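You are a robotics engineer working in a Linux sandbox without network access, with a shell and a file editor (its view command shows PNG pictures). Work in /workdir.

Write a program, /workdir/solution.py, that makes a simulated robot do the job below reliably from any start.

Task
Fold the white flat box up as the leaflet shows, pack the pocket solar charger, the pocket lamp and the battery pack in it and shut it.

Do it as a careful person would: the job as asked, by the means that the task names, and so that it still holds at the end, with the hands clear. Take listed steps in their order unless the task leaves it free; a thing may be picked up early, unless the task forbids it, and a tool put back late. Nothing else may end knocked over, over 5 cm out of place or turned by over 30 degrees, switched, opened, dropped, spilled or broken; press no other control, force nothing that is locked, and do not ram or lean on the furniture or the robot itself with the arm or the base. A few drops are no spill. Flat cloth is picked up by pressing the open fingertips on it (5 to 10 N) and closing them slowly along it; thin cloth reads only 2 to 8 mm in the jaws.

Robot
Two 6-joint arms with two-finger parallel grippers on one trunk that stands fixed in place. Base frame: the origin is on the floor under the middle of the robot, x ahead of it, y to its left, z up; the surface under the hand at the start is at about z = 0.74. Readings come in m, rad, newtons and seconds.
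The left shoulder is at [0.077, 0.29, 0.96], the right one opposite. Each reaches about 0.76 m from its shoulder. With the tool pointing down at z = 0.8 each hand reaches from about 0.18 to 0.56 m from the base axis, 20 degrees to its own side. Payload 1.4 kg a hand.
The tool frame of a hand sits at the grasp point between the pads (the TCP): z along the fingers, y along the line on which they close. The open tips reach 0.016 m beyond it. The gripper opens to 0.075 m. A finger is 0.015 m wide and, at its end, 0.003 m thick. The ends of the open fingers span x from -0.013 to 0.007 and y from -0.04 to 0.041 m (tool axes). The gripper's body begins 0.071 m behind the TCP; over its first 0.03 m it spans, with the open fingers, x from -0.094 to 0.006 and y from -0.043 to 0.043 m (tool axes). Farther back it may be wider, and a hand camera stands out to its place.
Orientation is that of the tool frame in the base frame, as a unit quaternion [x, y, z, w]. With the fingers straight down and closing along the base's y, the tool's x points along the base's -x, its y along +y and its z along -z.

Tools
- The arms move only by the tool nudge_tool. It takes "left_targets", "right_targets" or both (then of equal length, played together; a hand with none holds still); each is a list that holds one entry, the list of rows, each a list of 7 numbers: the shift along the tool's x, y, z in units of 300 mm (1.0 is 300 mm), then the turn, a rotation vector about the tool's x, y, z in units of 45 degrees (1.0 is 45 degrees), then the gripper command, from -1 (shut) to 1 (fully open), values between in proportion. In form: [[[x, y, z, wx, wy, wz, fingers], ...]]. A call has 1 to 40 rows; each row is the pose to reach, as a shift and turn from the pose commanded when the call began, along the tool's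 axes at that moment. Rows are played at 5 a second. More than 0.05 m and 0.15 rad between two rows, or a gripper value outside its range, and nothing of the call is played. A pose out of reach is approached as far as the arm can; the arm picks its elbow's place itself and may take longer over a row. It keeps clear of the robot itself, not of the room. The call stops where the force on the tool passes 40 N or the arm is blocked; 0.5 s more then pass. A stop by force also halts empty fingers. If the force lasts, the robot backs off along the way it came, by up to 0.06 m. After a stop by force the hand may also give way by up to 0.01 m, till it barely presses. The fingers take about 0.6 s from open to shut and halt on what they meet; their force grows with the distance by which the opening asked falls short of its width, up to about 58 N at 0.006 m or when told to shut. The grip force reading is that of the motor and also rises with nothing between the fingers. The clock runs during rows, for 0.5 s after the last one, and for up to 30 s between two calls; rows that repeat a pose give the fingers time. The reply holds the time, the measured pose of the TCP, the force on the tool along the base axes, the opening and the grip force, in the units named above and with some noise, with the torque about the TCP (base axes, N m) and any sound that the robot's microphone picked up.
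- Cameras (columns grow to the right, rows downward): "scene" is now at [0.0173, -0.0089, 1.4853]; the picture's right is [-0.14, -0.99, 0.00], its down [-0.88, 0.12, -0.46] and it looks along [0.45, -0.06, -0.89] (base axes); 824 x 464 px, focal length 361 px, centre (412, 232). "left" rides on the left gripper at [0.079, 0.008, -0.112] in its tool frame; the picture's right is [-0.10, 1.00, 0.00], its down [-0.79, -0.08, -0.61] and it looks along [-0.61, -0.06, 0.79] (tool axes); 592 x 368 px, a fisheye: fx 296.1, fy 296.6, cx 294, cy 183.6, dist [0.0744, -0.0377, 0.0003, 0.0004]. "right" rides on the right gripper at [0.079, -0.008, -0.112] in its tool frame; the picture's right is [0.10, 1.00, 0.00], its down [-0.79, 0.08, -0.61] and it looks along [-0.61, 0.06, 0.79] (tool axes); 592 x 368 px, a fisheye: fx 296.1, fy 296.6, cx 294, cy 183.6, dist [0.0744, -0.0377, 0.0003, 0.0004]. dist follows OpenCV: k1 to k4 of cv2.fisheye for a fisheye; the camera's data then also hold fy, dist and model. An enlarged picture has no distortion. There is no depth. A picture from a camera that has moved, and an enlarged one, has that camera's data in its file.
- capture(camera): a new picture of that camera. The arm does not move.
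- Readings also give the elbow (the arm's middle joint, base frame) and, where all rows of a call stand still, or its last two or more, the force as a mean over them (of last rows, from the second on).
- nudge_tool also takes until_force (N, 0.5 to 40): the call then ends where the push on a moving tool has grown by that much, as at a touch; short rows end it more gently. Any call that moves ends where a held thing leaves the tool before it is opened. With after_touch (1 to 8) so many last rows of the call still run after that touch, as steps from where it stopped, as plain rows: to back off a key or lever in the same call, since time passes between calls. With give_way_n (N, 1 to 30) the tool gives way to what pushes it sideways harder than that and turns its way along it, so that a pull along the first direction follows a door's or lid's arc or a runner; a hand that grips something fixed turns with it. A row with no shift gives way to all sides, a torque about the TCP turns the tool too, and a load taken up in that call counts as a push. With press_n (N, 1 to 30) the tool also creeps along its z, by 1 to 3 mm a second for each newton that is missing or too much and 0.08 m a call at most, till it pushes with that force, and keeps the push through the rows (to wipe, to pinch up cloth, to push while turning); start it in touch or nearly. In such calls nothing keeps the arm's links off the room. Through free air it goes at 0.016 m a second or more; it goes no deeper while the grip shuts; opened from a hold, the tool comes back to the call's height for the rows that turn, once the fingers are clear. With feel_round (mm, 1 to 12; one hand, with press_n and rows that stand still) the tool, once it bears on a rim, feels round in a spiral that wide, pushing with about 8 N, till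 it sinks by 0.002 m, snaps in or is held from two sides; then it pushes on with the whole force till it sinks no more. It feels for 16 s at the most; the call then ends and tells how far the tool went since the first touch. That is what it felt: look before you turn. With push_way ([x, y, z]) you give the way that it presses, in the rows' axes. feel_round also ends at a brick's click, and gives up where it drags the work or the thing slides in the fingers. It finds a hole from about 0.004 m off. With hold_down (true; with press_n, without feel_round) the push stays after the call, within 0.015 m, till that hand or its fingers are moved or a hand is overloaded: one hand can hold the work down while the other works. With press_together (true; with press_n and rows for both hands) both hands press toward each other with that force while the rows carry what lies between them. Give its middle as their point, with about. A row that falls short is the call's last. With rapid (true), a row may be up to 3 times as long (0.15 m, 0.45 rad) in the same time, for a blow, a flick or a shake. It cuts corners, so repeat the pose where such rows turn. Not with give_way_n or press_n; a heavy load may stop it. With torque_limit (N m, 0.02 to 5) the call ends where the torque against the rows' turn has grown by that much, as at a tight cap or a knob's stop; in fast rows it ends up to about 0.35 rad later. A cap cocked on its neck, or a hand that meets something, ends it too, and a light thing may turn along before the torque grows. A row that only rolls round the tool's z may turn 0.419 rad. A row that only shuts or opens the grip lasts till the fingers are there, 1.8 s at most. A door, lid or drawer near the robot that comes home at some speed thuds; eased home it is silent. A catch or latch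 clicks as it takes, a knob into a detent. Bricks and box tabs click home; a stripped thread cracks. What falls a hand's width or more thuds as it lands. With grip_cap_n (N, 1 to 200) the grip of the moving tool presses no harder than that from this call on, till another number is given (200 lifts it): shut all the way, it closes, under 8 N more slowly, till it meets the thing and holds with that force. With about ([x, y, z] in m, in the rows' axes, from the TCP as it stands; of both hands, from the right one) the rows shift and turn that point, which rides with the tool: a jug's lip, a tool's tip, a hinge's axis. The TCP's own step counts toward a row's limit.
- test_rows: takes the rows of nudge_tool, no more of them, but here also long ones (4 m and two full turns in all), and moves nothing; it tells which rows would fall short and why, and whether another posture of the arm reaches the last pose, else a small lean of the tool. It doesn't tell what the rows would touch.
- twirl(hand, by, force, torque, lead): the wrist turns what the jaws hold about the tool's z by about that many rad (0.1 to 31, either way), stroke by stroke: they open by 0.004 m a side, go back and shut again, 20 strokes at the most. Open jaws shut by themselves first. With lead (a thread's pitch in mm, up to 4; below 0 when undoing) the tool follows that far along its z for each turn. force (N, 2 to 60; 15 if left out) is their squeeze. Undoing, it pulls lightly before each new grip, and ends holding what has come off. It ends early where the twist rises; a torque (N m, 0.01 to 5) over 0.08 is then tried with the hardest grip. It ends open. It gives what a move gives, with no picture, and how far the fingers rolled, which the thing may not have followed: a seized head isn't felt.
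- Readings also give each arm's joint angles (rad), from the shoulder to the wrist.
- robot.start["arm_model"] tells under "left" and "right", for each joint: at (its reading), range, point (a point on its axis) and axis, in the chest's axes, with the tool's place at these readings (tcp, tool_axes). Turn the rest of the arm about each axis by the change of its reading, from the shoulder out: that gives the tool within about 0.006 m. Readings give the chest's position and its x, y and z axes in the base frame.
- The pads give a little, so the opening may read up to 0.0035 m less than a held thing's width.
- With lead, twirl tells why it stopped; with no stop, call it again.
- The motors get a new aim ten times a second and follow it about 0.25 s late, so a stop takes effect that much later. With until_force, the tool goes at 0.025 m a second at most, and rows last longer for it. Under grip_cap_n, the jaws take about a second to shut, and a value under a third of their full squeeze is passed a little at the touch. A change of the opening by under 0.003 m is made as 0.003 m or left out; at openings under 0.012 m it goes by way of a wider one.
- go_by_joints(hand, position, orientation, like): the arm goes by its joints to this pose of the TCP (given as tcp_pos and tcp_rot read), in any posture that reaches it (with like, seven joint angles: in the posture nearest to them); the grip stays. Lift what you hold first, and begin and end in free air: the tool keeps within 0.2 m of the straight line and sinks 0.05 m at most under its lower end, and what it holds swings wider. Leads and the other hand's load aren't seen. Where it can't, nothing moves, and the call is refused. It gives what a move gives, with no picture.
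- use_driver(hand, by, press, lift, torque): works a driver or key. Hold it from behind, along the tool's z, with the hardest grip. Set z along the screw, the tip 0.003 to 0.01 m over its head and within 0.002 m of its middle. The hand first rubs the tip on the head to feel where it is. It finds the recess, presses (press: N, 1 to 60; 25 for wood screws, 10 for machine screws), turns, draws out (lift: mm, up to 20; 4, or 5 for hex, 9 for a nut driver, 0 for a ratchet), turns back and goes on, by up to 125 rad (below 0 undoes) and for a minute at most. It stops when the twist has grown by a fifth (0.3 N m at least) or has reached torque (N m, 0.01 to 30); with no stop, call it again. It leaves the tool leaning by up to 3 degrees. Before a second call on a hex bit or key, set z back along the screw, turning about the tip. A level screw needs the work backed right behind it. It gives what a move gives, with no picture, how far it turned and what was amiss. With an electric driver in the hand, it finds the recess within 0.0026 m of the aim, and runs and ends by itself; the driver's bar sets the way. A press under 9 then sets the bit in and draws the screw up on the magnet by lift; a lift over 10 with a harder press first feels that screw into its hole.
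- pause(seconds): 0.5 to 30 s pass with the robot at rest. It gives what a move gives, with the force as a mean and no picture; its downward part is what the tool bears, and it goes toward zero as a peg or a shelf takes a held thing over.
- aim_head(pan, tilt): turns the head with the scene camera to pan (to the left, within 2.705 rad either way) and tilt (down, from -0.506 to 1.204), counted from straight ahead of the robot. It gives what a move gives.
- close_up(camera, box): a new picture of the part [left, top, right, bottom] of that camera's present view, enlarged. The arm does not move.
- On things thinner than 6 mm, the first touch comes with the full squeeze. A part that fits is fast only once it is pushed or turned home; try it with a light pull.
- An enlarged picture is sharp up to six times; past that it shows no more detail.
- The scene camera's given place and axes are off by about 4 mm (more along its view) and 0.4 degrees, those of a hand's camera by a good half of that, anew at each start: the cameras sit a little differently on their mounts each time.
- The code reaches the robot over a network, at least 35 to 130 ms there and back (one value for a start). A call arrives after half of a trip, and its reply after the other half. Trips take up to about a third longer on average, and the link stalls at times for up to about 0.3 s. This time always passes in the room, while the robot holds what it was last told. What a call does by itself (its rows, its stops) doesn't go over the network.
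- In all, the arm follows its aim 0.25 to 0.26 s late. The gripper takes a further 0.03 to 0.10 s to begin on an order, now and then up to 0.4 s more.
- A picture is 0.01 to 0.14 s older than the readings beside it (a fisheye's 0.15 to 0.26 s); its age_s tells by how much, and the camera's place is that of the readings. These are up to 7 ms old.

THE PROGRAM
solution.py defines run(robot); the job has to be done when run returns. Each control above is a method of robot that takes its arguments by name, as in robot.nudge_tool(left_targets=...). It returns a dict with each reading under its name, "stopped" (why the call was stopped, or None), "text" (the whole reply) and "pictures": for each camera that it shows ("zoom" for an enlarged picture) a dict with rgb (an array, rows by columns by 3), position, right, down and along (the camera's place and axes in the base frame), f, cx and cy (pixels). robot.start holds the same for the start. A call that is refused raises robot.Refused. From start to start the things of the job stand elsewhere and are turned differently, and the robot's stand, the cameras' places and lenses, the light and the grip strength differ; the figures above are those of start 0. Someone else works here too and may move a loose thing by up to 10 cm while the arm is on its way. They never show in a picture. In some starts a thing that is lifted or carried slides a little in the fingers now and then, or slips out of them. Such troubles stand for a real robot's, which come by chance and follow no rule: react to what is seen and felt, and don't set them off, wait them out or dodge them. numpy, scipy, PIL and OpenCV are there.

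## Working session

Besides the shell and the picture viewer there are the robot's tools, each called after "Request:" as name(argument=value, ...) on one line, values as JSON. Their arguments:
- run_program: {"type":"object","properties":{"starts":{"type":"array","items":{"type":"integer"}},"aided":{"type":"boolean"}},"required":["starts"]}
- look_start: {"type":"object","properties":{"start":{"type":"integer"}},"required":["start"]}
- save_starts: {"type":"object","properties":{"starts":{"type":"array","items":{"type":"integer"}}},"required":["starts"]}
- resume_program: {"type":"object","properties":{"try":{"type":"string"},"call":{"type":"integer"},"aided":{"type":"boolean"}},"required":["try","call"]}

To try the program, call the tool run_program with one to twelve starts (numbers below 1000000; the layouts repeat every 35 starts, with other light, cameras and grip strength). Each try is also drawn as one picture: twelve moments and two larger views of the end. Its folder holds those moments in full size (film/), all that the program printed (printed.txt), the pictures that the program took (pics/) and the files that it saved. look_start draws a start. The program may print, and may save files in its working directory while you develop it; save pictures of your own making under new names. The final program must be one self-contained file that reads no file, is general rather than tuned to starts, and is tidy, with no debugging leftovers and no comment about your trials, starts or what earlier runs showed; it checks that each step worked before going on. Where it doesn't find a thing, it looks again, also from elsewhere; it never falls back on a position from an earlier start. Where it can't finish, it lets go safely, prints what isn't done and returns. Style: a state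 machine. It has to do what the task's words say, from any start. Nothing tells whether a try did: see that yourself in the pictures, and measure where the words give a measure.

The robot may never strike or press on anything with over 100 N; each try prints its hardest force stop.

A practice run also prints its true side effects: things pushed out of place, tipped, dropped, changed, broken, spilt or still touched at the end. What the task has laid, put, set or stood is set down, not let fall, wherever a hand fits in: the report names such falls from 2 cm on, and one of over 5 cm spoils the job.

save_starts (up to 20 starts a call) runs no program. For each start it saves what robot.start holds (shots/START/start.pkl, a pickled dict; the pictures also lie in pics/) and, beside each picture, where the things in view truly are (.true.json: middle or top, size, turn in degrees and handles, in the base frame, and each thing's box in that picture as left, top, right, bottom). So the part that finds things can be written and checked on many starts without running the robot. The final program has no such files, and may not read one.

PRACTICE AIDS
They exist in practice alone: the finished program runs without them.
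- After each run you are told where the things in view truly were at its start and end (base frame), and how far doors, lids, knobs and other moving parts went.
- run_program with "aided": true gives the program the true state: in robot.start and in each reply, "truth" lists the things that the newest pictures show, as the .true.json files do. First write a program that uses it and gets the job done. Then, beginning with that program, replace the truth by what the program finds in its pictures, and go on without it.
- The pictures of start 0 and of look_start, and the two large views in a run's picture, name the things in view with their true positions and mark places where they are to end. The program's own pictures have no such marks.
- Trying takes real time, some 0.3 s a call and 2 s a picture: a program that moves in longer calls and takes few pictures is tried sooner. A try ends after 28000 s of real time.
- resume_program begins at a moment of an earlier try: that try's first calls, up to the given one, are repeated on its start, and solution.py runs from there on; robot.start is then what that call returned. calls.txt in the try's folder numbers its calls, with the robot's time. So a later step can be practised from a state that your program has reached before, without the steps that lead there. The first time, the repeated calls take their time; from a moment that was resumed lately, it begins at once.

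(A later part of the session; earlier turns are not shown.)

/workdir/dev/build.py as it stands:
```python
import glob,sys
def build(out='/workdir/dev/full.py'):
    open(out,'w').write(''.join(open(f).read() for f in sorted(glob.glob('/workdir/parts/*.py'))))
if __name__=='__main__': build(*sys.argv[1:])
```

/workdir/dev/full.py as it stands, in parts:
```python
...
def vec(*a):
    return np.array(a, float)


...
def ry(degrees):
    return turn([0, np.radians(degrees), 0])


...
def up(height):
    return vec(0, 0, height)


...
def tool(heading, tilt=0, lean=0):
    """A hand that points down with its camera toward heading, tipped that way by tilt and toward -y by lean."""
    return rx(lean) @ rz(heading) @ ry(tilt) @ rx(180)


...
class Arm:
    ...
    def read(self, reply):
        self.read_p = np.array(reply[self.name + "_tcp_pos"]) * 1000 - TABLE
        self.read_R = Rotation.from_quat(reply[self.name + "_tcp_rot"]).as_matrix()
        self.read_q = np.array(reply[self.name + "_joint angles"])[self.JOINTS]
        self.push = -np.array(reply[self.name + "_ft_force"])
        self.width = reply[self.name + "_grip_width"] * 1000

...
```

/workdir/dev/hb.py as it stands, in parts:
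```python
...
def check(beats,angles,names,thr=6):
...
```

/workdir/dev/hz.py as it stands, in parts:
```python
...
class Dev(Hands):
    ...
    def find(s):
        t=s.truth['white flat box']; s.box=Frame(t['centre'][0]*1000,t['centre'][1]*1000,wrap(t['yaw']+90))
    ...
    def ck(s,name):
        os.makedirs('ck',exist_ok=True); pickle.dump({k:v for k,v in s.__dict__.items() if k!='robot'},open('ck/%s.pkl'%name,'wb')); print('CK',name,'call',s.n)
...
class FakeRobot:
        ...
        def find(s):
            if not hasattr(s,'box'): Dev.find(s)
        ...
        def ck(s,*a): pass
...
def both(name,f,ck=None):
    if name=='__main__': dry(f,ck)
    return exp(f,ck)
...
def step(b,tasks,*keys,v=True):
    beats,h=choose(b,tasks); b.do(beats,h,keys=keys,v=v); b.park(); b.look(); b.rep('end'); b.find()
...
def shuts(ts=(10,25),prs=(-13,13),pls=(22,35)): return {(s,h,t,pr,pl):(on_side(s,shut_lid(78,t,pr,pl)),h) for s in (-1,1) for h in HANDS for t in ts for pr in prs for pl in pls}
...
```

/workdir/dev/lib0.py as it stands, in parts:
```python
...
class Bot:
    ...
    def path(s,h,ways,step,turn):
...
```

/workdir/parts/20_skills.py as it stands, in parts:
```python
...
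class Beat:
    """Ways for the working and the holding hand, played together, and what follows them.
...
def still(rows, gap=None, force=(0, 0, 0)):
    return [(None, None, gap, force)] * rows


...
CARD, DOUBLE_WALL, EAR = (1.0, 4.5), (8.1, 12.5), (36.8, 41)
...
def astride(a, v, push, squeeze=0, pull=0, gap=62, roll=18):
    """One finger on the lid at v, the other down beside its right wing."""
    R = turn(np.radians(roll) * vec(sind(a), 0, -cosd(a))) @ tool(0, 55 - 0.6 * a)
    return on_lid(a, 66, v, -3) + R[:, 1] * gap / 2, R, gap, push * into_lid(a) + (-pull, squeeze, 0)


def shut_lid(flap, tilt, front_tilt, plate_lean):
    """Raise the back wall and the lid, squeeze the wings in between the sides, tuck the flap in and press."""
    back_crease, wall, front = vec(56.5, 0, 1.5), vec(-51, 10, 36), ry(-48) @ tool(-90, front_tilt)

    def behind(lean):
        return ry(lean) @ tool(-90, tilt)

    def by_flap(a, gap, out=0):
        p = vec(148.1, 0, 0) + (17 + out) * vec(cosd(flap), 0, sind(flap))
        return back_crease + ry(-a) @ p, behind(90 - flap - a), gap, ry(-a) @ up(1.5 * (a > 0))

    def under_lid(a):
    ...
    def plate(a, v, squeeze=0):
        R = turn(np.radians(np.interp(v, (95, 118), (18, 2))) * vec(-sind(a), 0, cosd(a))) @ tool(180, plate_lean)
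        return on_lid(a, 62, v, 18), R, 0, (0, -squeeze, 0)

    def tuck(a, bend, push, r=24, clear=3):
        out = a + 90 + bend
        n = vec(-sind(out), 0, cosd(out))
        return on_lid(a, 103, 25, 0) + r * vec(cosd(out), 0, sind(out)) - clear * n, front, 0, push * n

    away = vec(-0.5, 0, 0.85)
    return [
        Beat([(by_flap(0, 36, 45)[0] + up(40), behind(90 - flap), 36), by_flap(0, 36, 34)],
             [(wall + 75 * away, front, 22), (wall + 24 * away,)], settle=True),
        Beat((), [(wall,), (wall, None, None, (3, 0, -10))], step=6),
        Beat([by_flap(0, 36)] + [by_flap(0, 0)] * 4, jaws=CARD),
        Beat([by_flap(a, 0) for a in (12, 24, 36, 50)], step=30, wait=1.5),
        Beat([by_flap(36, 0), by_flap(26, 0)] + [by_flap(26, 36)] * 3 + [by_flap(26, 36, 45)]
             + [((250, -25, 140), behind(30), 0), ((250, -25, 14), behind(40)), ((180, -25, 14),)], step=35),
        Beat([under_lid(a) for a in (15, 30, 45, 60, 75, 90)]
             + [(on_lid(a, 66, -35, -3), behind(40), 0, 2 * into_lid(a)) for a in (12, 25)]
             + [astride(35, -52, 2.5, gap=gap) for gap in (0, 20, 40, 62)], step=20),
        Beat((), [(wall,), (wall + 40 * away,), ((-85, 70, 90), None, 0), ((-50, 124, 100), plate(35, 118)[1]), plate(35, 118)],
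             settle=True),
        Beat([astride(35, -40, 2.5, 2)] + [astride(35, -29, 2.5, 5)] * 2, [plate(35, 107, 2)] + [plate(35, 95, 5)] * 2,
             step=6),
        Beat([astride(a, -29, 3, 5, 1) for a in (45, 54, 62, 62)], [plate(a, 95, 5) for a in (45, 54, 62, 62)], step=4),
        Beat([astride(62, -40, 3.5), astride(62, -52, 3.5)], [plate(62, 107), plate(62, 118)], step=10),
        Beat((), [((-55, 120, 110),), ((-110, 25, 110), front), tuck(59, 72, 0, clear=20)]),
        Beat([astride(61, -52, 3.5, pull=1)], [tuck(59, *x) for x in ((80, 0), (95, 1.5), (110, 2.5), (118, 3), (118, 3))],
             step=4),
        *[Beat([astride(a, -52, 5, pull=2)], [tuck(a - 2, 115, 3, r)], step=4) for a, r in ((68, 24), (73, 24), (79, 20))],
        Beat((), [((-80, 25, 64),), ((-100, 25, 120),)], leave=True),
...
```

```bash
cd /workdir; cat parts/15_box.py parts/25_play.py parts/30_plan.py; cat dev/hz.py; cat solution.py
```

```text
# ---------------------------------------------------------------------------------------------------- the box

Panel = namedtuple("Panel", "parent pivot axis outline")
SIDES = {-1: "right", 1: "left"}


def both_halves(half):
    return half + [(u, -v) for u, v in half[::-1]]


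def make_panels():
    """The blank as it lies flat. Each panel turns up about its crease, and parents come before their children."""
    panels = {
        "floor": Panel(None, (0, 0), (0, 0), both_halves([(-56.5, 96.5), (56.5, 96.5)])),
        "front wall": Panel("floor", (-56.5, 0), (0, 1), both_halves([(-101.5, 97.8), (-61.5, 97.8), (-56.5, 96.5)])),
        "wall top": Panel("front wall", (-101.5, 0), (0, 1), both_halves([(-108.4, 93.2), (-101.5, 93.2)])),
        "inner wall": Panel("wall top", (-108.4, 0), (0, 1), both_halves(
            [(-150.3, 35.5), (-153.3, 37.8), (-153.3, 68.6), (-150.3, 71), (-150.3, 90.5), (-108.4, 93.2)])),
        "back wall": Panel("floor", (56.5, 0), (0, -1), both_halves([(56.5, 96.1), (101.5, 96.1)])),
        "lid": Panel("back wall", (101.5, 0), (0, -1), both_halves([(101.5, 92), (204.6, 92)])),
        "flap": Panel("lid", (204.6, 0), (0, -1), both_halves([(204.6, 87), (241.5, 75.2)]))}
    for side, name in SIDES.items():
        def half(*outline):
            return [(u, side * v) for u, v in outline[::side]]

        wall = name + " side"
        panels[wall] = Panel("floor", (0, side * 96.5), (side, 0),
                             half((-53.5, 96.5), (-53.5, 141.5), (53.5, 141.5), (53.5, 96.5)))
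        panels[name + " front ear"] = Panel(wall, (-53.2, 0), (0, 1), half(
            (-53.2, 100.2), (-110.8, 100.2), (-110.8, 129.5), (-91.5, 139.5), (-53.2, 139.5)))
        panels[name + " back ear"] = Panel(wall, (53.2, 0), (0, -1), half(
            (53.2, 139.5), (85.5, 139.5), (105, 129.5), (105, 100.2), (53.2, 100.2)))
        panels[name + " wing"] = Panel("lid", (0, side * 92), (side, 0), half(
            (108, 92), (109.5, 99), (113.8, 106), (122.5, 114.2), (133.2, 121.1), (148.2, 128.7), (183, 128.7), (197.5, 92)))
    return panels


PANELS = make_panels()
FLAT = dict.fromkeys(PANELS, 0.0)
THICKNESS = 3.0


def hinges(angles):
    """For each panel, the turn and the shift that take it from the flat blank to its folded place."""
    moves = {None: (np.eye(3), np.zeros(3))}
    for name, panel in PANELS.items():
        R, t = moves[panel.parent]
        step, pivot = turn(np.radians(angles[name]) * vec(*panel.axis, 0)), vec(*panel.pivot, THICKNESS / 2)
        moves[name] = R @ step, t + R @ (pivot - step @ pivot)
    return moves


def outlines(angles, height=THICKNESS / 2):
    """The corners of each panel in the box's frame. Height 0 is the card's outer face."""
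    moves = hinges(angles)
    return {name: np.insert(np.array(panel.outline, float), 2, height, 1) @ moves[name][0].T + moves[name][1]
            for name, panel in PANELS.items()}


def item_grip(width, tilt, back):
    """A grip across a thing that lies along its frame's x axis."""
    R = tool(180 * back, tilt)
    p = rz(180 * back) @ vec(9, 0, 4)
    take = [Beat([(p + up(75), R, width + 22), (p + up(34),)], settle=True),
            Beat([(p,)] + still(4, width - 5), step=12, jaws=(width - 4.5, width + 2.5))]
    return Grip(take, Way(p + up(25), R, width - 5),
                [Beat([(p + up(12),), (p + up(2),), ()], step=8), Beat(still(3, width + 7) + [(p + up(75),)], step=25)])


class Hands(Body):
    """Plays skills, and finds ways through free air between them."""

    def __init__(self, robot):
        super().__init__(robot)
        self.room = None

    def sweep(self, hand, q, stops, gap):
        """Fingertip poses along which the joints turn evenly from stop to stop, never dipping between them."""
        arm, ways = self.arms[hand], []
        for stop in stops:
            goal, low = arm.posture(stop.p, stop.R)[0], min(arm.true_tip(q)[0][2], stop.p[2])
            for share in np.linspace(0, 1, int(abs(goal - q).max() / 0.12) + 2)[1:-1]:
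                p, R = arm.true_tip(q + share * (goal - q))
                ways.append(Way(np.maximum(p, (-np.inf, -np.inf, low)), R, gap))
            ways.append(Way(stop.p, stop.R, gap))
            q = goal
        return ways

    def route(self, hand, goal, over=110):
        """The ways from where a hand is to a pose, over the things on the table and clear of the other arm."""
        arm, other = self.arms[hand], self.arms[OTHER[hand]].figure()
        here = arm.aim
        if np.linalg.norm((goal.p - here.p)[:2]) < 40 and np.linalg.norm(turn_of(here.R.T @ goal.R)) < 0.5:
            return [goal]
        ends = [Way(np.maximum(w.p, (-np.inf, -np.inf, over)), w.R) for w in (here, goal)]
        ends = [high if arm.posture(high.p, high.R)[1] > 1 else w for high, w in zip(ends, (here, goal))]
        rest, best = arm.rest(), None
        detours = [[]] + [[Way(rest.p + shift, rest.R)] for shift in ((0, 0, 0), (60, 0, 0), (0, 0, 90), (90, 0, 90))]
        for detour in detours:
            ways = [Way(ends[0].p, here.R)] + self.sweep(hand, arm.posture(ends[0].p, here.R)[0], detour + ends[1:], goal.gap)
            p, R = np.array([w.p for w in ways]), np.array([w.R for w in ways])
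            _, joints, corners = arm.posture(p, R)
            balls = arm.balls(p, R, 50, corners)
            room = min(apart(balls, other).min() - 10, 10 * joints.min(), self.room.clearance(balls).min())
            if best is None or room > best[0] + 3:
                best = room, ways
            if room > 15:
                break
        if best[0] < -15:
            raise Trouble("the %s hand finds no free way" % hand)
        return best[1] + [goal]

    def go(self, hand, goal):
        self.move({hand: self.route(hand, goal)})
        self.arms[hand].parked = False

    def park(self, *hands):
        for hand in hands or HANDS:
            if not self.arms[hand].parked:
                self.go(hand, self.arms[hand].rest())
                self.arms[hand].parked = True

    def play(self, beats, worker):
        for beat in beats:
            if beat.until_click and self.clicks >= 2:
                continue
            ways = {h: w for h, w in zip((worker, OTHER[worker]), beat.ways) if w}
            for hand, (first, *_) in ways.items():
                if self.arms[hand].parked:
                    self.go(hand, first)
            self.move(ways, beat.step)
            if beat.settle:
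                self.settle(list(ways))
            if beat.wait:
                self.wait(beat.wait)
            hand = next(iter(ways))
            if beat.jaws and not beat.jaws[0] <= self.arms[hand].width <= beat.jaws[1]:
                raise Trouble("the %s jaws read %.1f mm" % (hand, self.arms[hand].width))
            if beat.leave:
                self.park(hand)


# ---------------------------------------------------------------------------------------------------- the planning

class Task:
    """A skill given to one hand, with the poses that stand for it when places for the box are compared."""

    def __init__(self, beats, worker):
        self.beats, self.worker = beats, worker
        self.hands = (worker, OTHER[worker])
        self.poses, self.pairs = ([], []), set()
        last, index = [Way(), Way()], [None, None]
        for beat in beats:
            for i in range(max(map(len, beat.ways))):
                for role, ways in enumerate(beat.ways):
                    if i < len(ways):
                        last[role] = follow(last[role], ways[i])
                        index[role] = self.keep(role, last[role])
                if None not in index:
                    self.pairs.add(tuple(index))
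            if beat.leave:
                index[0 if beat.ways[0] else 1] = None

    def keep(self, role, way):
        for i, known in enumerate(self.poses[role]):
            if np.linalg.norm(known.p - way.p) < 14 and np.trace(known.R.T @ way.R) > 1 + 2 * cosd(7):
                if np.linalg.norm(way.force) > np.linalg.norm(known.force):
                    self.poses[role][i] = known._replace(force=way.force)
                return i
        self.poses[role].append(way)
        return len(self.poses[role]) - 1

    def ease(self, arms, room, places):
        """For many places of the box: the degrees left to the joints' limits, or less where room is short."""
        ease, alive, spin = np.full(len(places), 20.0), np.arange(len(places)), spins(places)

        def stance(role, i):
            way, arm = self.poses[role][i], arms[self.hands[role]]
            p, R = spin[alive] @ way.p + places[alive] * (1, 1, 0), spin[alive] @ way.R
            return (arm, p, R, way.gap, *arm.posture(p, R)[1:])

        def figure(role, i):
            arm, p, R, gap, _, corners = stance(role, i)
            return arm.balls(p, R, gap, corners)

        everyone = [(role, i) for role in (0, 1) for i in range(len(self.poses[role]))]
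        tests = [lambda k=k: stance(*k)[4] for start in range(4) for k in everyone[start::4]]
        tests += [lambda k=k: room.clearance(figure(*k), np.linalg.norm(self.poses[k[0]][k[1]].force)) / 2 for k in everyone]
        tests += [lambda a=a, b=b: apart(figure(0, a), figure(1, b)) / 2 - 3 for a, b in self.pairs]
        for test in tests:
            if len(alive):
                ease[alive] = np.minimum(ease[alive], test())
                alive = alive[ease[alive] > 0]
        return ease
"""dev harness on top of parts/"""
import sys,os,pickle; sys.path.insert(0,'/workdir/dev')
from full import *
np.set_printoptions(precision=1,suppress=True,linewidth=200)
SHORT={'right side':'rs','left side':'ls','right front ear':'rfe','left front ear':'lfe','right back ear':'rbe','left back ear':'lbe','front wall':'fw','wall top':'wt','inner wall':'iw','back wall':'bw','lid':'lid','right lid wing':'rw','left lid wing':'lw','lid flap':'fl'}
CAL={'left':vec(0.2,0.3,0.5,3.7,-0.4,-2.0, 19.7,2.2,-4.2, 0.8,-0.8,0),'right':vec(0.2,-0.1,0.5,0,0.9,-0.1, 3.6,1.4,-3.3, -0.1,-0.4,0)}
class NoRoom:
    def clearance(s,balls,push=0):
        b=balls[...,:17,:]; r=Arm.RADII[:17]
        return np.minimum((np.hypot(np.maximum(b[...,0]-170,0),np.maximum(b[...,2]-130,0))-r).min(-1)-2*push,2*(b[...,4:8,2].min(-1)-6))
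class Dev(Hands):
    def __init__(s,robot,cal=True):
        Hands.__init__(s,robot); s.n=0; s.truth={}; s.note(robot.start); s.scene={k:v for k,v in robot.start['pictures']['scene'].items() if k!='rgb'}
        s.room=NoRoom()
        for h,a in s.arms.items():
            c=CAL[h]*cal; a.errors[:12]=np.r_[np.radians(c[:6]),c[6:9],np.radians(c[9:])]; a.restart()
        s.find()
    def note(s,r):
        for t in r.get('truth') or []: s.truth[t['name'].replace('white flat box ','')]=t
    def call(s,name,**kw):
        r=Hands.call(s,name,**kw); s.n+=1; s.note(r); s.clock=r.get('clock',0)
        if r.get('stopped'): print(' STOP',s.n,r['stopped'][:90])
        for l in r['text'].split('\n'):
            if any(k in l.lower() for k in('click','sound','thud','out of reach')): print(' TEXT',l[:200])
        return r
    def find(s):
        t=s.truth['white flat box']; s.box=Frame(t['centre'][0]*1000,t['centre'][1]*1000,wrap(t['yaw']+90))
    def item(s,name):
        t=s.truth[name]; return Frame(t['centre'][0]*1000,t['centre'][1]*1000,wrap(t['yaw']+90))
    def ang(s,*keys):
        a={SHORT[k]:t['now'] for k,t in s.truth.items() if k in SHORT}
        return ' '.join('%s %.0f'%(k,a[k]) for k in (keys or a) if k in a and (keys or abs(a[k])>1))
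    def rep(s,tag='',*keys):
        t=s.truth['white flat box']; f=lambda v:'(%.0f %.0f %.0f)'%tuple(v); d=s.box.inner(vec(*t['centre'])*1000-TABLE); dy=wrap(t['yaw']+90-s.box.pose[2])
        mvd='' if abs(d[:2]).max()<1.5 and not t['tilt'] and abs(dy)<0.6 else 'box %s %.0f %s'%(f(d),dy,t['tilt'])
        print(tag,'t%.0f'%s.clock,' '.join('%s%s F%s w%.1f'%(h[0],f(s.box.inner(a.tip()[0])),f(a.push@s.box.axes),a.width) for h,a in s.arms.items() if not a.parked),s.ang(*keys),mvd)
    def do(s,beats,hand,side=-1,v=True,keys=()):
        for i,b in enumerate(within(s.box,on_side(side,beats))):
            try: s.play([b],hand)
            finally:
                if v: s.rep(' %d'%i,*keys)
    def look(s,half=170,at=(20,0,20)):
        c=s.scene; d=(s.box.outer(at)+TABLE)/1000-c['position']; z=d@c['along']; u=c['cx']+c['f']*(d@c['right'])/z; v=c['cy']+c['f']*(d@c['down'])/z
        hh=c['f']*half/1000/z; hw=hh*824/464; u=np.clip(u,hw,824-hw); v=np.clip(v,hh,464-hh)
        return s.call('close_up',camera='scene',box=[int(u-hw),int(v-hh),int(u+hw),int(v+hh)])
    def ck(s,name):
        os.makedirs('ck',exist_ok=True); pickle.dump({k:v for k,v in s.__dict__.items() if k!='robot'},open('ck/%s.pkl'%name,'wb')); print('CK',name,'call',s.n)
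def unpack(cls,ck):
    b=cls.__new__(cls); b.__dict__.update(pickle.load(open('/workdir/runs/%s.pkl'%ck.replace(':','/ck/'),'rb')))
    for h,a in b.arms.items(): a.side=1 if h=='left' else -1
    return b
def exp(f,ck=None):
    def run(robot):
        if ck: b=unpack(Dev,ck); b.robot=robot
        else: b=Dev(robot)
        try: f(b)
        except Trouble as e: print('TROUBLE at call',b.n,e); b.look()
    return run
class FakeRobot:
    """follows the commands exactly"""
    class Refused(Exception): pass
    def __init__(s,start): s.start=start
def dry(f,ck=None,shot=28):
    import json
    class Dry(Dev):
        def call(s,name,**kw): return {'text':'','stopped':None}
        def find(s):
            if not hasattr(s,'box'): Dev.find(s)
        def rep(s,*a): pass
        def ck(s,*a): pass
        def settle(s,h): s.rows=getattr(s,'rows',0)+7
        def play(s,beats,w):
            for b in beats: b.jaws=None
            Dev.play(s,beats,w)
        def move(s,ways,step=45):
            path={}
            for h,w in ways.items():
                a=s.arms[h]; cmds,st=a.plan(w,step); a.aim,a.q,a.heading=st; a.told=cmds[-1][:2]; a.gap=a.width=cmds[-1][2]
                a.read_p,a.read_R=a.chain(a.q)[:2]; a.read_q=a.q; path[h]=cmds
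            s.n+=1; n=max(map(len,path.values())); S={}; s.rows=getattr(s,'rows',0)+n+3
            for h,a in s.arms.items():
                c=path.get(h) or [(*a.told,0)]; c=c+c[-1:]*(n-len(c)); R=np.array([x[1] for x in c]); p=np.array([x[0] for x in c])+R@TIP
                q,m,co=a.posture(p,R); S[h]=a.balls(p,R,40,co); x=s.room.clearance(S[h]).min()
                if h in path and (m.min()<4 or x<5): print('  ! call',s.n,h,'margin %.0f x %.0f'%(m.min(),x),p[m.argmin()],np.degrees(q[m.argmin()]))
            d=apart(S['left'],S['right']).min()
            if d<25: print('  ! call',s.n,'arms %.0f'%d)
    if ck: b=unpack(Dry,ck)
    else:
        st=pickle.load(open('/workdir/shots/%d/start.pkl'%shot,'rb')); st['truth']=json.load(open('/workdir/shots/%d/pics/000_scene.true.json'%shot))['things']; b=Dry(FakeRobot(st))
    try: f(b)
    except Trouble as e: print('TROUBLE after call',b.n,e)
    print('dry end',b.n,'seconds',b.rows/5)
def both(name,f,ck=None):
    if name=='__main__': dry(f,ck)
    return exp(f,ck)
WIDTH={'pocket solar charger':48,'pocket lamp':34,'battery pack':38}
def carry(b,name,to,tilt,back,hand):
    g=item_grip(WIDTH[name],tilt,back); F=b.item(name)
    b.play(within(F,g.take),hand); T=Frame(*to); b.move({hand:F.ways([g.carry])+T.ways([g.carry])}); b.play(within(T,g.let),hand); b.arms[hand].parked=True
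def haul(b,g,to,hand):
    b.play(within(b.box,g.take),hand); a=b.box.pose; d=vec(*to)-a; d[2]=wrap(d[2]); n=int(max(np.hypot(*d[:2])/20,abs(d[2])/6))+1
    b.move({hand:[Frame(*(a+d*k/n)).ways([g.carry])[0] for k in range(n+1)]}); b.box=Frame(*to); b.play(within(b.box,g.let),hand); b.rep('hauled'); b.find()
def choose(b,tasks,at=None):
    P=(b.box.pose if at is None else vec(*at))[None]
    e={k:Task(*t).ease(b.arms,b.room,P)[0] for k,t in tasks.items()}; k=max(e,key=e.get); print('choose',k,'%.0f'%e[k]); return tasks[k]
def move_to(b,grips,to):
    a=b.box.pose; d=vec(*to)-a; d[2]=wrap(d[2]); P=np.array([a+d*k/6 for k in range(7)])
    e={(i,h):Task(g.take+g.let,h).ease(b.arms,b.room,P).min() for i,g in enumerate(grips) for h in HANDS}; k=max(e,key=e.get); print('grip',k,'%.0f'%e[k])
    haul(b,grips[k[0]],to,k[1]); b.park(); b.look(); b.find()
def step(b,tasks,*keys,v=True):
    beats,h=choose(b,tasks); b.do(beats,h,keys=keys,v=v); b.park(); b.look(); b.rep('end'); b.find()
def ears(side): return {(h,u,hd,t,tl):(on_side(side,fold_ears(grip_on_side(1,wall_grip(u,-97,tool(hd,t),CARD)),{-1:0,1:0},tl)),h) for h in HANDS for u in (-25,25) for hd in (0,180) for t in (5,28) for tl in (5,18)}
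def fronts(): return {(s,h,gh,gt,t,ph,pt):(on_side(s,roll_front(wall_grip(20,-97,tool(gh,gt),CARD),t,tool(ph,pt))),h) for s in (-1,1) for h in HANDS for gh in (0,) for gt in (5,28) for t in (-5,8,20) for ph,pt in ((-90,5),(90,5),(-90,14))}
def locks(): return {(h,hd,t,l):(lock_front(tool(hd,t,l)),h) for h in HANDS for hd,t in ((180,0),(0,0),(0,20)) for l in (-25,0,25)}
def wings(side): return {(h,gv,gh,gt,hd,t):(on_side(side,fold_edge(wall_grip(-53,gv,tool(gh,gt),DOUBLE_WALL),Frame(165,-92,0),102,hd,t)),h) for h in HANDS for gv in (-60,) for gh in (90,-90) for gt in (5,28) for hd in (0,180) for t in (5,20,35)}
def flaps(): return {(h,gv,gh,gt,hd,t):(fold_edge(wall_grip(-53,gv,tool(gh,gt),DOUBLE_WALL),Frame(204.6,0,90),140,hd,t),h) for h in HANDS for gv in (-60,60) for gh in (90,-90) for gt in (5,28) for hd in (0,180) for t in (5,20,35)}

def shuts(ts=(10,25),prs=(-13,13),pls=(22,35)): return {(s,h,t,pr,pl):(on_side(s,shut_lid(78,t,pr,pl)),h) for s in (-1,1) for h in HANDS for t in ts for pr in prs for pl in pls}
SLOT={'pocket solar charger':-51,'pocket lamp':5,'battery pack':56}
def pack(b,name):
    F=b.item(name); best=None
    for h in HANDS:
        for tilt in (0,10):
            for back in (0,1):
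                for flip in (0,180):
                    g=item_grip(WIDTH[name],tilt,back); T=Frame(*b.box.outer((8,SLOT[name],0))[:2],b.box.pose[2]+flip)
                    e=min(Task(g.take,h).ease(b.arms,b.room,F.pose[None])[0],Task(g.take,h).ease(b.arms,b.room,T.pose[None])[0])-tilt/5
                    if best is None or e>best[0]: best=e,h,tilt,back,flip,g,T
    e,h,tilt,back,flip,g,T=best; print('pack',name,best[:5])
    b.play(within(F,g.take),h); b.rep('took'); high=g.carry._replace(p=g.carry.p+up(55))
    b.move({h:F.ways([high])}); b.move({h:b.route(h,T.ways([high])[0],85)}); b.settle([h])
    b.play(within(T,g.let),h); b.rep('put'); b.arms[h].parked=True
import sys; sys.path.insert(0,'/workdir/dev')
from hz import *
K=('bw','lid','fl')
def f(b):
    b.find()
    step(b,shuts((30,),(-8,),(46,)),*K); b.ck('shut')
run=both(__name__,f,'105_start63:packed')
```

```bash
cd /workdir; cat dev/maps.py dev/hb.py dev/m2.py dev/m5.py
```

```text
from hz import *
import time,json
st=pickle.load(open('/workdir/shots/28/start.pkl','rb')); ARMS={h:Arm(h,st) for h in HANDS}
NR=NoRoom
XS,YS,TS=np.arange(240,581,20),np.arange(-360,221,20),np.arange(-180,180,10)
G=np.stack(np.meshgrid(XS,YS,TS,indexing='ij'),-1).reshape(-1,3).astype(float)
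def fmap(tasks):
    E=np.array([t.ease(ARMS,NR(),G) for t in tasks.values()]); return E.reshape(len(tasks),len(XS),len(YS),len(TS))
def report(name,tasks,thr=5):
    t0=time.time(); E=fmap(tasks); B=E.max(0); print('==',name,'%.1fs'%(time.time()-t0),'cells',(B>thr).sum())
    for k,e in zip(tasks,E):
        if (e>thr).sum():
            i=np.unravel_index(e.argmax(),e.shape); ok=e>thr
            print('  ',k,ok.sum(),'only',(ok&((E>thr).sum(0)==1)).sum(),'best %.0f'%e.max(),(int(XS[i[0]]),int(YS[i[1]]),int(TS[i[2]])),'x',XS[ok.any((1,2))][[0,-1]],'y',YS[ok.any((0,2))][[0,-1]],'yaw',TS[ok.any((0,1))][[0,-1]])
    return B
def sheet(Bs,out,thr=5):
    rows=[]
    for name,B in Bs.items():
        r=[]
        for k in range(0,36,2):
            e=B[::-1,::-1,k]; im=np.zeros(e.shape+(3,),np.uint8)+40; im[e>0]=(0,0,150); im[e>thr]=(0,160,220); im[e>10]=(0,200,0)
            im=cv2.resize(im,None,fx=3,fy=3,interpolation=0); im[:,int((YS[-1]-0)/20*3)+1]=120; im[int((XS[-1]-400)/20*3)+1]=120
            im=cv2.copyMakeBorder(im,12,1,1,1,0); cv2.putText(im,'%s %d'%(name if k==0 else '',TS[k]),(1,10),0,0.35,(255,255,255)); r.append(im)
        rows.append(np.hstack(r))
    cv2.imwrite(out,np.vstack(rows))
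if __name__=='__main__':
    B={}
    B['side']=report('side',{(h,hd,t):Task(fold_side(hd,t),h) for h in HANDS for hd in (0,180) for t in (0,12,25,40)})
    sheet(B,'/workdir/pics/a.png')
def why(t,place,room=None,n=4):
    room=room or NR(); P=vec(*place)[None]; S=spins(P)[0]; L=[]; fig={}
    for role in (0,1):
        a=ARMS[t.hands[role]]
        for i,w in enumerate(t.poses[role]):
            p=S@w.p+P[0]*(1,1,0); R=S@w.R; q,m,co=a.posture(p,R); fig[role,i]=a.balls(p,R,w.gap,co)
            L.append((round(float(m)),'joint',t.hands[role],w.p.round(),np.degrees(q).round())); L.append((round(float(room.clearance(fig[role,i],np.linalg.norm(w.force)))/2),'room',t.hands[role],w.p.round(),w.force))
    for a,b in t.pairs: L.append((round(float(apart(fig[0,a],fig[1,b]))/2-3),'arms',t.poses[0][a].p.round(),t.poses[1][b].p.round()))
    L.sort(key=lambda x:x[0])
    for x in L[:n]: print('   ',*x)
"""hand against static panels"""
from hz import *
def cloud(gap,s0=24):
    P=[]
    for s in np.arange(s0,88,4):
        for x in np.linspace(-13-0.93*s,7,int((20+s)/5)):
            for y in (gap/2,gap/2+3+0.13*s): P+=[(x,y,-s),(x,-y,-s)]
    for x in np.linspace(-94,6,21):
        for y in np.linspace(-43,43,18):
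            P.append((x,y,-87))
            if x in(-94,6) or abs(y)==43: P+=[(x,y,-s) for s in (97,107,117)]
    P+=[(x,y,-136+z) for x in np.arange(10,100,5) for y in (-12,12) for z in (-12,12)]
    return np.array(P,float)
def surface(angles,names,ds=3):
    mv=hinges(angles); out={}
    for n in names:
        o=np.array(PANELS[n].outline,np.float32); lo,hi=o.min(0),o.max(0)
        g=[(u,v,1.5) for u in np.arange(lo[0],hi[0]+1,ds) for v in np.arange(lo[1],hi[1]+1,ds) if cv2.pointPolygonTest(o,(float(u),float(v)),False)>=0]
        out[n]=np.array(g)@mv[n][0].T+mv[n][1]
    return out
from scipy.spatial import cKDTree
def check(beats,angles,names,thr=6):
    S={n:cKDTree(p) for n,p in surface(angles,names).items()}; res={}
    for role in (0,1):
        last=Way()
        for bi,b in enumerate(beats):
            for w in b.ways[role]:
                new=follow(last,w)
                for k in ((1,) if last.p is None else (.33,.66,1)):
                    p=new.p if last.p is None else last.p+k*(new.p-last.p); R=new.R if last.p is None else last.R@turn(k*turn_of(last.R.T@new.R))
                    c=cloud(float(new.gap))@R.T+p
                    for n,t in S.items():
                        d=t.query(c,distance_upper_bound=30)[0].min()
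                        if d<thr and d<res.get((role,n),(99,))[0]: res[role,n]=(round(d,1),bi)
                    if c[:,2].min()<res.get((role,'table'),(5,))[0]: res[role,'table']=(round(c[:,2].min(),1),bi)
                last=new
    return {('work','hold')[r]+':'+n:v for (r,n),v in res.items()}
SD=['right side','left side']; BE=['right back ear','left back ear']; FE=['right front ear','left front ear']; FW=['front wall','wall top','inner wall']
A1=dict(FLAT,**dict.fromkeys(SD,82)); A2=dict(A1,**dict.fromkeys(BE+FE,88)); A3=dict(FLAT,**dict.fromkeys(SD+BE+FE+FW,90))
from maps import *
import sys
B={}
def rp(name,tasks,thr=5,top=9):
    t0=time.time(); E=fmap(tasks); Bm=E.max(0); K=list(tasks); print('==',name,'%.1fs'%(time.time()-t0),'variants',len(K),'cells',(Bm>thr).sum())
    cover=np.zeros(Bm.shape,bool)
    for _ in range(top):
        g=[((e>thr)&~cover).sum() for e in E]; j=int(np.argmax(g))
        if g[j]<5: break
        e=E[j]; ok=e>thr; cover|=ok; i=np.unravel_index(e.argmax(),e.shape)
        print('  ',K[j],ok.sum(),'+',g[j],'best %.0f'%e.max(),(int(XS[i[0]]),int(YS[i[1]]),int(TS[i[2]])),'x',XS[ok.any((1,2))][[0,-1]],'y',YS[ok.any((0,2))][[0,-1]],'yaw',TS[ok.any((0,1))][[0,-1]])
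    B[name]=Bm
if __name__=='__main__':
  rp('ears',{(h,hd,t,sw):Task(fold_ears(grip_on_side(1,wall_grip(0,-97,tool(hd,t),CARD)),(-1,1),sw),h) for h in HANDS for hd in (0,180) for t in (5,28) for sw in (-25,0,25)})
  rp('front',{(h,gh,gt,hd,t,ph,pt):Task(roll_front(wall_grip(20,-97,tool(gh,gt),CARD),hd,t,tool(ph,pt)),h) for h in HANDS for gh in (0,180) for gt in (5,28) for hd in (90,-90) for t in (-10,10,28) for ph,pt in ((-90,10),(90,10),(hd,t+10))})
  rp('wing',{(h,gv,gh,gt,hd,t):Task(fold_edge(wall_grip(-53,gv,tool(gh,gt),DOUBLE_WALL),Frame(165,-92,0),102,hd,t),h) for h in HANDS for gv in (-60,) for gh in (90,-90) for gt in (-10,5,28) for hd in (0,180) for t in (5,20,35)})
  rp('flap',{(h,gv,gh,gt,hd,t):Task(fold_edge(wall_grip(-53,gv,tool(gh,gt),DOUBLE_WALL),Frame(204.6,0,90),140,hd,t),h) for h in HANDS for gv in (-60,60) for gh in (90,-90) for gt in (-10,5,28) for hd in (0,180) for t in (5,20,35)})
  rp('shut',{(h,t,pr,pl):Task(shut_lid(80,t,pr,pl),h) for h in HANDS for t in (0,15,30) for pr in (-13,0,15) for pl in (10,22,35)})
  sheet(B,'/workdir/pics/a.png')
from m2 import *
T=lambda d:{k:Task(*v) for k,v in d.items()}
def shuts(): return {(s,h,t,pr,pl):(on_side(s,shut_lid(78,t,pr,pl)),h) for s in (-1,1) for h in HANDS for t in (10,25) for pr in (-13,13) for pl in (22,35)}
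Bs={n:fmap(T(d)).max(0) for n,d in dict(front=fronts(),wR=wings(-1),wL=wings(1),flap=flaps(),shut=shuts()).items()}
pickle.dump(Bs,open('/tmp/Bs.pkl','wb'))
for names in (('front','wR','wL','flap'),('wR','wL','flap'),('wR','wL'),('front','wL','flap'),('shut',),('shut','flap','front')):
    B=np.min([Bs[n] for n in names],0); ok=B>5; i=np.unravel_index(B.argmax(),B.shape)
    print(names,ok.sum(),'best %.0f'%B.max(),XS[i[0]],YS[i[1]],TS[i[2]], TS[ok.any((0,1))])
sheet(Bs,'/workdir/pics/a.png')
```

```bash
cd /workdir; python3 - <<'E'
s=open('parts/20_skills.py').read()
s=s.replace('''    back_crease, wall, front = vec(56.5, 0, 1.5), vec(-51, 10, 36), ry(-48) @ tool(-90, front_tilt)
''','''    back_crease, front = vec(56.5, 0, 1.5), ry(-48) @ tool(-90, front_tilt)
    wall, holder = vec(-14, 96.5, 35), tool(180, 50)
''')
s=s.replace('''    away = vec(-0.5, 0, 0.85)
    return [''','''    away = -holder[:, 2]
    return [''')
s=s.replace('''             [(wall + 75 * away, front, 22), (wall + 24 * away,)], settle=True),
        Beat((), [(wall,), (wall, None, None, (3, 0, -10))], step=6),
''','''             [(wall + 30 * away + up(50), holder, 30), (wall + 30 * away,)], settle=True),
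        Beat((), [(wall,)] + still(4, 0) + still(2, 0, up(-9)), step=12, jaws=CARD),
''')
s=s.replace('''             + [astride(35, -52, 2.5, gap=gap) for gap in (0, 20, 40, 62)], step=20),
        Beat((), [(wall,), (wall + 40 * away,), ((-85, 70, 90), None, 0), ((-50, 124, 100), plate(35, 118)[1]), plate(35, 118)],
             settle=True),
''','''             + [astride(28, -52, 2.5, gap=gap) for gap in (0, 20, 40, 62)], step=20, wait=1),
        Beat((), [(wall,)] + still(3, 24) + [(wall + 30 * away,), (wall + 42 * away + (0, 26, 10), plate(35, 118)[1], 0)]),
        Beat([astride(35, -52, 2.5)], [plate(35, 120)], step=20, settle=True),
''')
open('parts/20_skills.py','w').write(s)
E
cat > solution.py <<'E'
import sys; sys.path.insert(0,'/workdir/dev')
from hz import *
K=('bw','lid','fl','rw','lw')
def f(b):
    b.find()
    step(b,shuts((28,),(-8,),(42,)),*K); b.ck('shut')
run=both(__name__,f,'105_start63:packed')
E
python3 dev/build.py; python3 solution.py; cd dev; python3 - <<'E'
from hb import *
for lid in (25,28,35):
  A=dict(A3,**{'back wall':88,'lid':lid,'flap':78,'left wing':55,'right wing':55})
  print(lid,check(shut_lid(78,28,-8,42)[:9],A,['lid','left wing','flap','front wall','wall top','left side']))
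E
```

```text
choose (-1, 'right', 28, -8, 42) 17
  ! call 337 arms 23
dry end 349 seconds 65.8
25 {'work:lid': (np.float64(0.4), 5), 'work:flap': (np.float64(0.8), 5), 'hold:flap': (np.float64(2.7), 1), 'hold:left side': (np.float64(1.8), 1), 'hold:left wing': (np.float64(0.6), 8)}
28 {'work:flap': (np.float64(0.4), 8), 'work:lid': (np.float64(0.7), 8), 'hold:flap': (np.float64(1.2), 1), 'hold:left side': (np.float64(1.8), 1), 'hold:left wing': (np.float64(0.6), 8)}
35 {'work:lid': (np.float64(2.5), 8), 'hold:flap': (np.float64(1.0), 1), 'hold:left wing': (np.float64(0.9), 8), 'hold:left side': (np.float64(1.8), 1), 'hold:lid': (np.float64(3.2), 8)}
```

```bash
cd /workdir; sed -i 's/wall, holder = vec(-14, 96.5, 35), tool(180, 50)/wall, holder = vec(-15, 96.5, 35), tool(180, 54)/' parts/20_skills.py; python3 dev/build.py; python3 solution.py; cd dev; python3 - <<'E'
from hb import *
for lid in (25,28):
  A=dict(A3,**{'back wall':88,'lid':lid,'flap':78,'left wing':55,'right wing':55})
  print(lid,check(shut_lid(78,28,-8,42)[:7],A,['lid','left wing','flap','front wall','wall top','left side']))
E
```

```text
choose (-1, 'right', 28, -8, 42) 17
  ! call 337 arms 23
dry end 349 seconds 65.8
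25 {'work:lid': (np.float64(0.4), 5), 'work:flap': (np.float64(0.8), 5), 'hold:wall top': (np.float64(4.1), 1), 'hold:left side': (np.float64(0.1), 6)}
28 {'work:flap': (np.float64(1.1), 5), 'work:lid': (np.float64(1.3), 5), 'hold:wall top': (np.float64(4.1), 1), 'hold:flap': (np.float64(2.6), 6), 'hold:left side': (np.float64(0.1), 6)}
```

Request:
resume_program(try="105_start63", call=326, aided=true)

```text
start 63: the program ran to its end; ended at 810 s after 31 calls; force stops 0; side effects: none; picture: runs/107_start63/film.png
truly, at the start (base frame, m): white flat box middle [0.378, -0.088, 0.741], turned -90.0 degrees; pocket solar charger middle [0.356, 0.105, 0.748], turned 56.0 degrees; white flat box inside top [0.38, -0.088, 0.743], turned -90.0 degrees; pocket lamp middle [0.453, 0.107, 0.749], turned -126.0 degrees; battery pack middle [0.548, 0.113, 0.749], turned -26.0 degrees; white flat box front wall middle [0.299, -0.088, 0.741], turned to -0.0 degrees (shut 90.0, open 0.0); white flat box wall top middle [0.273, -0.088, 0.741], turned to -0.0 degrees (shut 90.0, open 0.0); white flat box inner wall middle [0.248, -0.088, 0.741], turned to -0.0 degrees (shut 90.0, open 0.0); white flat box right front ear middle [0.297, -0.207, 0.741], turned to -0.0 degrees (shut 90.0, open 0.0); white flat box right side middle [0.378, -0.207, 0.741], turned to 0.0 degrees (shut 90.0, open 0.0); white flat box left front ear middle [0.297, 0.031, 0.741], turned to -0.0 degrees (shut 90.0, open 0.0); white flat box back wall middle [0.458, -0.088, 0.741], turned to -0.0 degrees (shut 90.0, open 0.0); white flat box left side middle [0.378, 0.031, 0.741], turned to 0.0 degrees (shut 90.0, open 0.0); white flat box right back ear middle [0.457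, -0.207, 0.741], turned to 0.0 degrees (shut 90.0, open 0.0); white flat box left back ear middle [0.457, 0.031, 0.741], turned to 0.0 degrees (shut 90.0, open 0.0); white flat box lid middle [0.532, -0.088, 0.741], turned to -0.0 degrees (shut 90.0, open 0.0)
truly, at the end (base frame, m): white flat box middle [0.396, 0.033, 0.741], turned 171.0 degrees; pocket solar charger middle [0.342, 0.025, 0.751], turned -7.0 degrees; white flat box inside top [0.396, 0.031, 0.743], turned 171.0 degrees; pocket lamp middle [0.397, 0.018, 0.752], turned 175.0 degrees; battery pack middle [0.448, 0.015, 0.752], turned 172.0 degrees; red plug middle [0.277, -0.782, 0.746], turned 0.0 degrees; box leaflet middle [0.644, -0.478, 0.873], turned -90.0 degrees; white flat box lid flap middle [0.38, -0.071, 0.882], turned to 77.9 degrees (shut 90.0, open 0.0); white flat box lid middle [0.38, -0.069, 0.824], turned to 20.7 degrees (shut 90.0, open 0.0); green plug middle [0.307, -0.847, 0.746], turned 0.0 degrees; white flat box right lid wing middle [0.282, -0.042, 0.831], turned to 55.2 degrees (shut 90.0, open 0.0); white flat box wall top middle [0.404, 0.086, 0.787], turned to 81.1 degrees (shut 90.0, open 0.0); white flat box front wall middle [0.405, 0.089, 0.764], turned to 89.4 degrees (shut 90.0, open 0.0)
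truly, parts that move: white flat box front wall turns from 90 (shut) to 0 (open) degrees: -0 at the start, -0 to 89.4 on the way, 89.4 at the end; white flat box wall top turns from 90 (shut) to 0 (open) degrees: -0 at the start, -0 to 81.1 on the way, 81.1 at the end; white flat box inner wall turns from 90 (shut) to 0 (open) degrees: -0 at the start, -0 to 97.9 on the way, 97.8 at the end; white flat box right front ear turns from 90 (shut) to 0 (open) degrees: -0 at the start, -0 to 89.6 on the way, 89.6 at the end; white flat box right side turns from 90 (shut) to 0 (open) degrees: 0 at the start, 0 to 89 on the way, 88.9 at the end; white flat box left front ear turns from 90 (shut) to 0 (open) degrees: -0 at the start, -0 to -0 on the way, -0 at the end; white flat box back wall turns from 90 (shut) to 0 (open) degrees: -0 at the start, -0 to 90.6 on the way, 71.1 at the end; white flat box left side turns from 90 (shut) to 0 (open) degrees: 0 at the start, 0 to 90.9 on the way, 90.9 at the end
choose (-1, 'right', 28, -8, 42) 17
 0 t749 l(-39 97 53) F(0 0 0) w30.4 r(215 0 50) F(-0 -0 0) w36.2 bw 0 lid 0 fl 78 rw 55 lw 55 
 1 t752 l(-18 95 31) F(0 -1 -9) w2.0 r(215 0 50) F(-0 -1 -0) w36.2 bw 0 lid 0 fl 78 rw 55 lw 55 box (2 -1 1) 0 0
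 2 t754 l(-18 96 31) F(-1 -2 -9) w2.0 r(210 2 19) F(-1 -1 -1) w2.0 bw 0 lid -0 fl 78 rw 55 lw 55 box (2 -1 1) 0 0
 3 t759 l(-19 96 31) F(0 -1 -9) w2.0 r(139 2 129) F(-1 1 1) w2.0 bw 42 lid 12 fl 73 rw 55 lw 55 box (2 -1 2) 0 0
 4 t764 l(-19 96 31) F(-2 -1 -8) w2.0 r(187 -21 15) F(-3 -1 1) w0.0 bw 18 lid 1 fl 76 rw 55 lw 55 box (2 -1 1) 0 0
 5 t771 l(-19 94 31) F(1 -1 -8) w2.0 r(35 -41 120) F(-6 -3 -3) w61.2 bw 91 lid 25 fl 77 rw 55 lw 55 box (-1 -4 1) -1 0
 6 t774 l(-52 123 71) F(0 2 -0) w0.0 r(18 -73 109) F(-1 1 -0) w61.8 bw 85 lid 16 fl 77 rw 55 lw 55 box (-24 -12 1) -13 0
 7 t776 l(6 121 87) F(1 1 0) w0.0 r(16 -85 94) F(-1 1 -0) w62.0 bw 83 lid 15 fl 77 rw 55 lw 55 box (-25 -11 1) -14 0
 8 t778 l(5 86 87) F(-1 -6 1) w0.0 r(9 -51 101) F(-0 3 0) w62.0 bw 80 lid 13 fl 76 rw 55 lw 55 box (-41 22 4) -14 2
 9 t781 l(-10 76 59) F(1 -2 -1) w0.0 r(-13 -33 88) F(-2 2 -0) w61.8 bw 89 lid 17 fl 92 rw 55 lw 55 box (-50 15 1) -24 0
 10 t782 l(-7 118 58) F(-2 -1 0) w0.0 r(-9 -76 73) F(-0 -1 -0) w61.8 bw 86 lid 16 fl 79 rw 55 lw 55 box (-50 15 1) -24 0
 11 t786 l(-65 24 97) F(0 1 0) w0.0 r(-9 -76 73) F(-1 -0 -0) w61.8 bw 86 lid 16 fl 79 rw 55 lw 55 box (-50 15 1) -24 0
 12 t789 l(-29 28 81) F(0 -1 -0) w0.0 r(-13 -77 74) F(0 -1 -1) w61.8 bw 86 lid 16 fl 79 rw 55 lw 55 box (-50 15 1) -24 0
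 13 t790 l(-33 28 71) F(-0 -0 0) w0.0 r(-24 -77 67) F(-0 1 -0) w61.8 bw 90 lid 19 fl 78 rw 55 lw 55 box (-50 15 1) -24 0
 14 t791 l(-33 29 64) F(0 0 0) w0.0 r(-25 -75 62) F(-1 1 -0) w61.8 bw 91 lid 23 fl 78 rw 55 lw 55 box (-50 15 1) -24 0
 15 t792 l(-35 29 58) F(0 -0 0) w0.0 r(-24 -74 56) F(-2 1 -3) w61.8 bw 91 lid 28 fl 78 rw 55 lw 55 box (-50 15 1) -24 0
 16 t798 r(-24 -74 56) F(-2 1 -2) w61.8 bw 91 lid 29 fl 78 rw 55 lw 55 box (-50 15 1) -24 0
 17 t801 r(-14 -77 38) F(-0 -0 -5) w62.0 bw 91 lid 44 fl 78 rw 55 lw 55 box (-50 15 1) -24 0
 18 t803 r(-0 -78 125) F(-0 1 1) w61.8 bw 71 lid 26 fl 78 rw 55 lw 55 box (-50 15 1) -24 0
end t0  fw 89 wt 81 iw 98 rfe 90 rs 89 lfe 90 bw 71 ls 91 rbe 88 lbe 89 lid 21 rw 55 lw 55 fl 78 box (-50 15 1) -24 0
CK shut call 357
```

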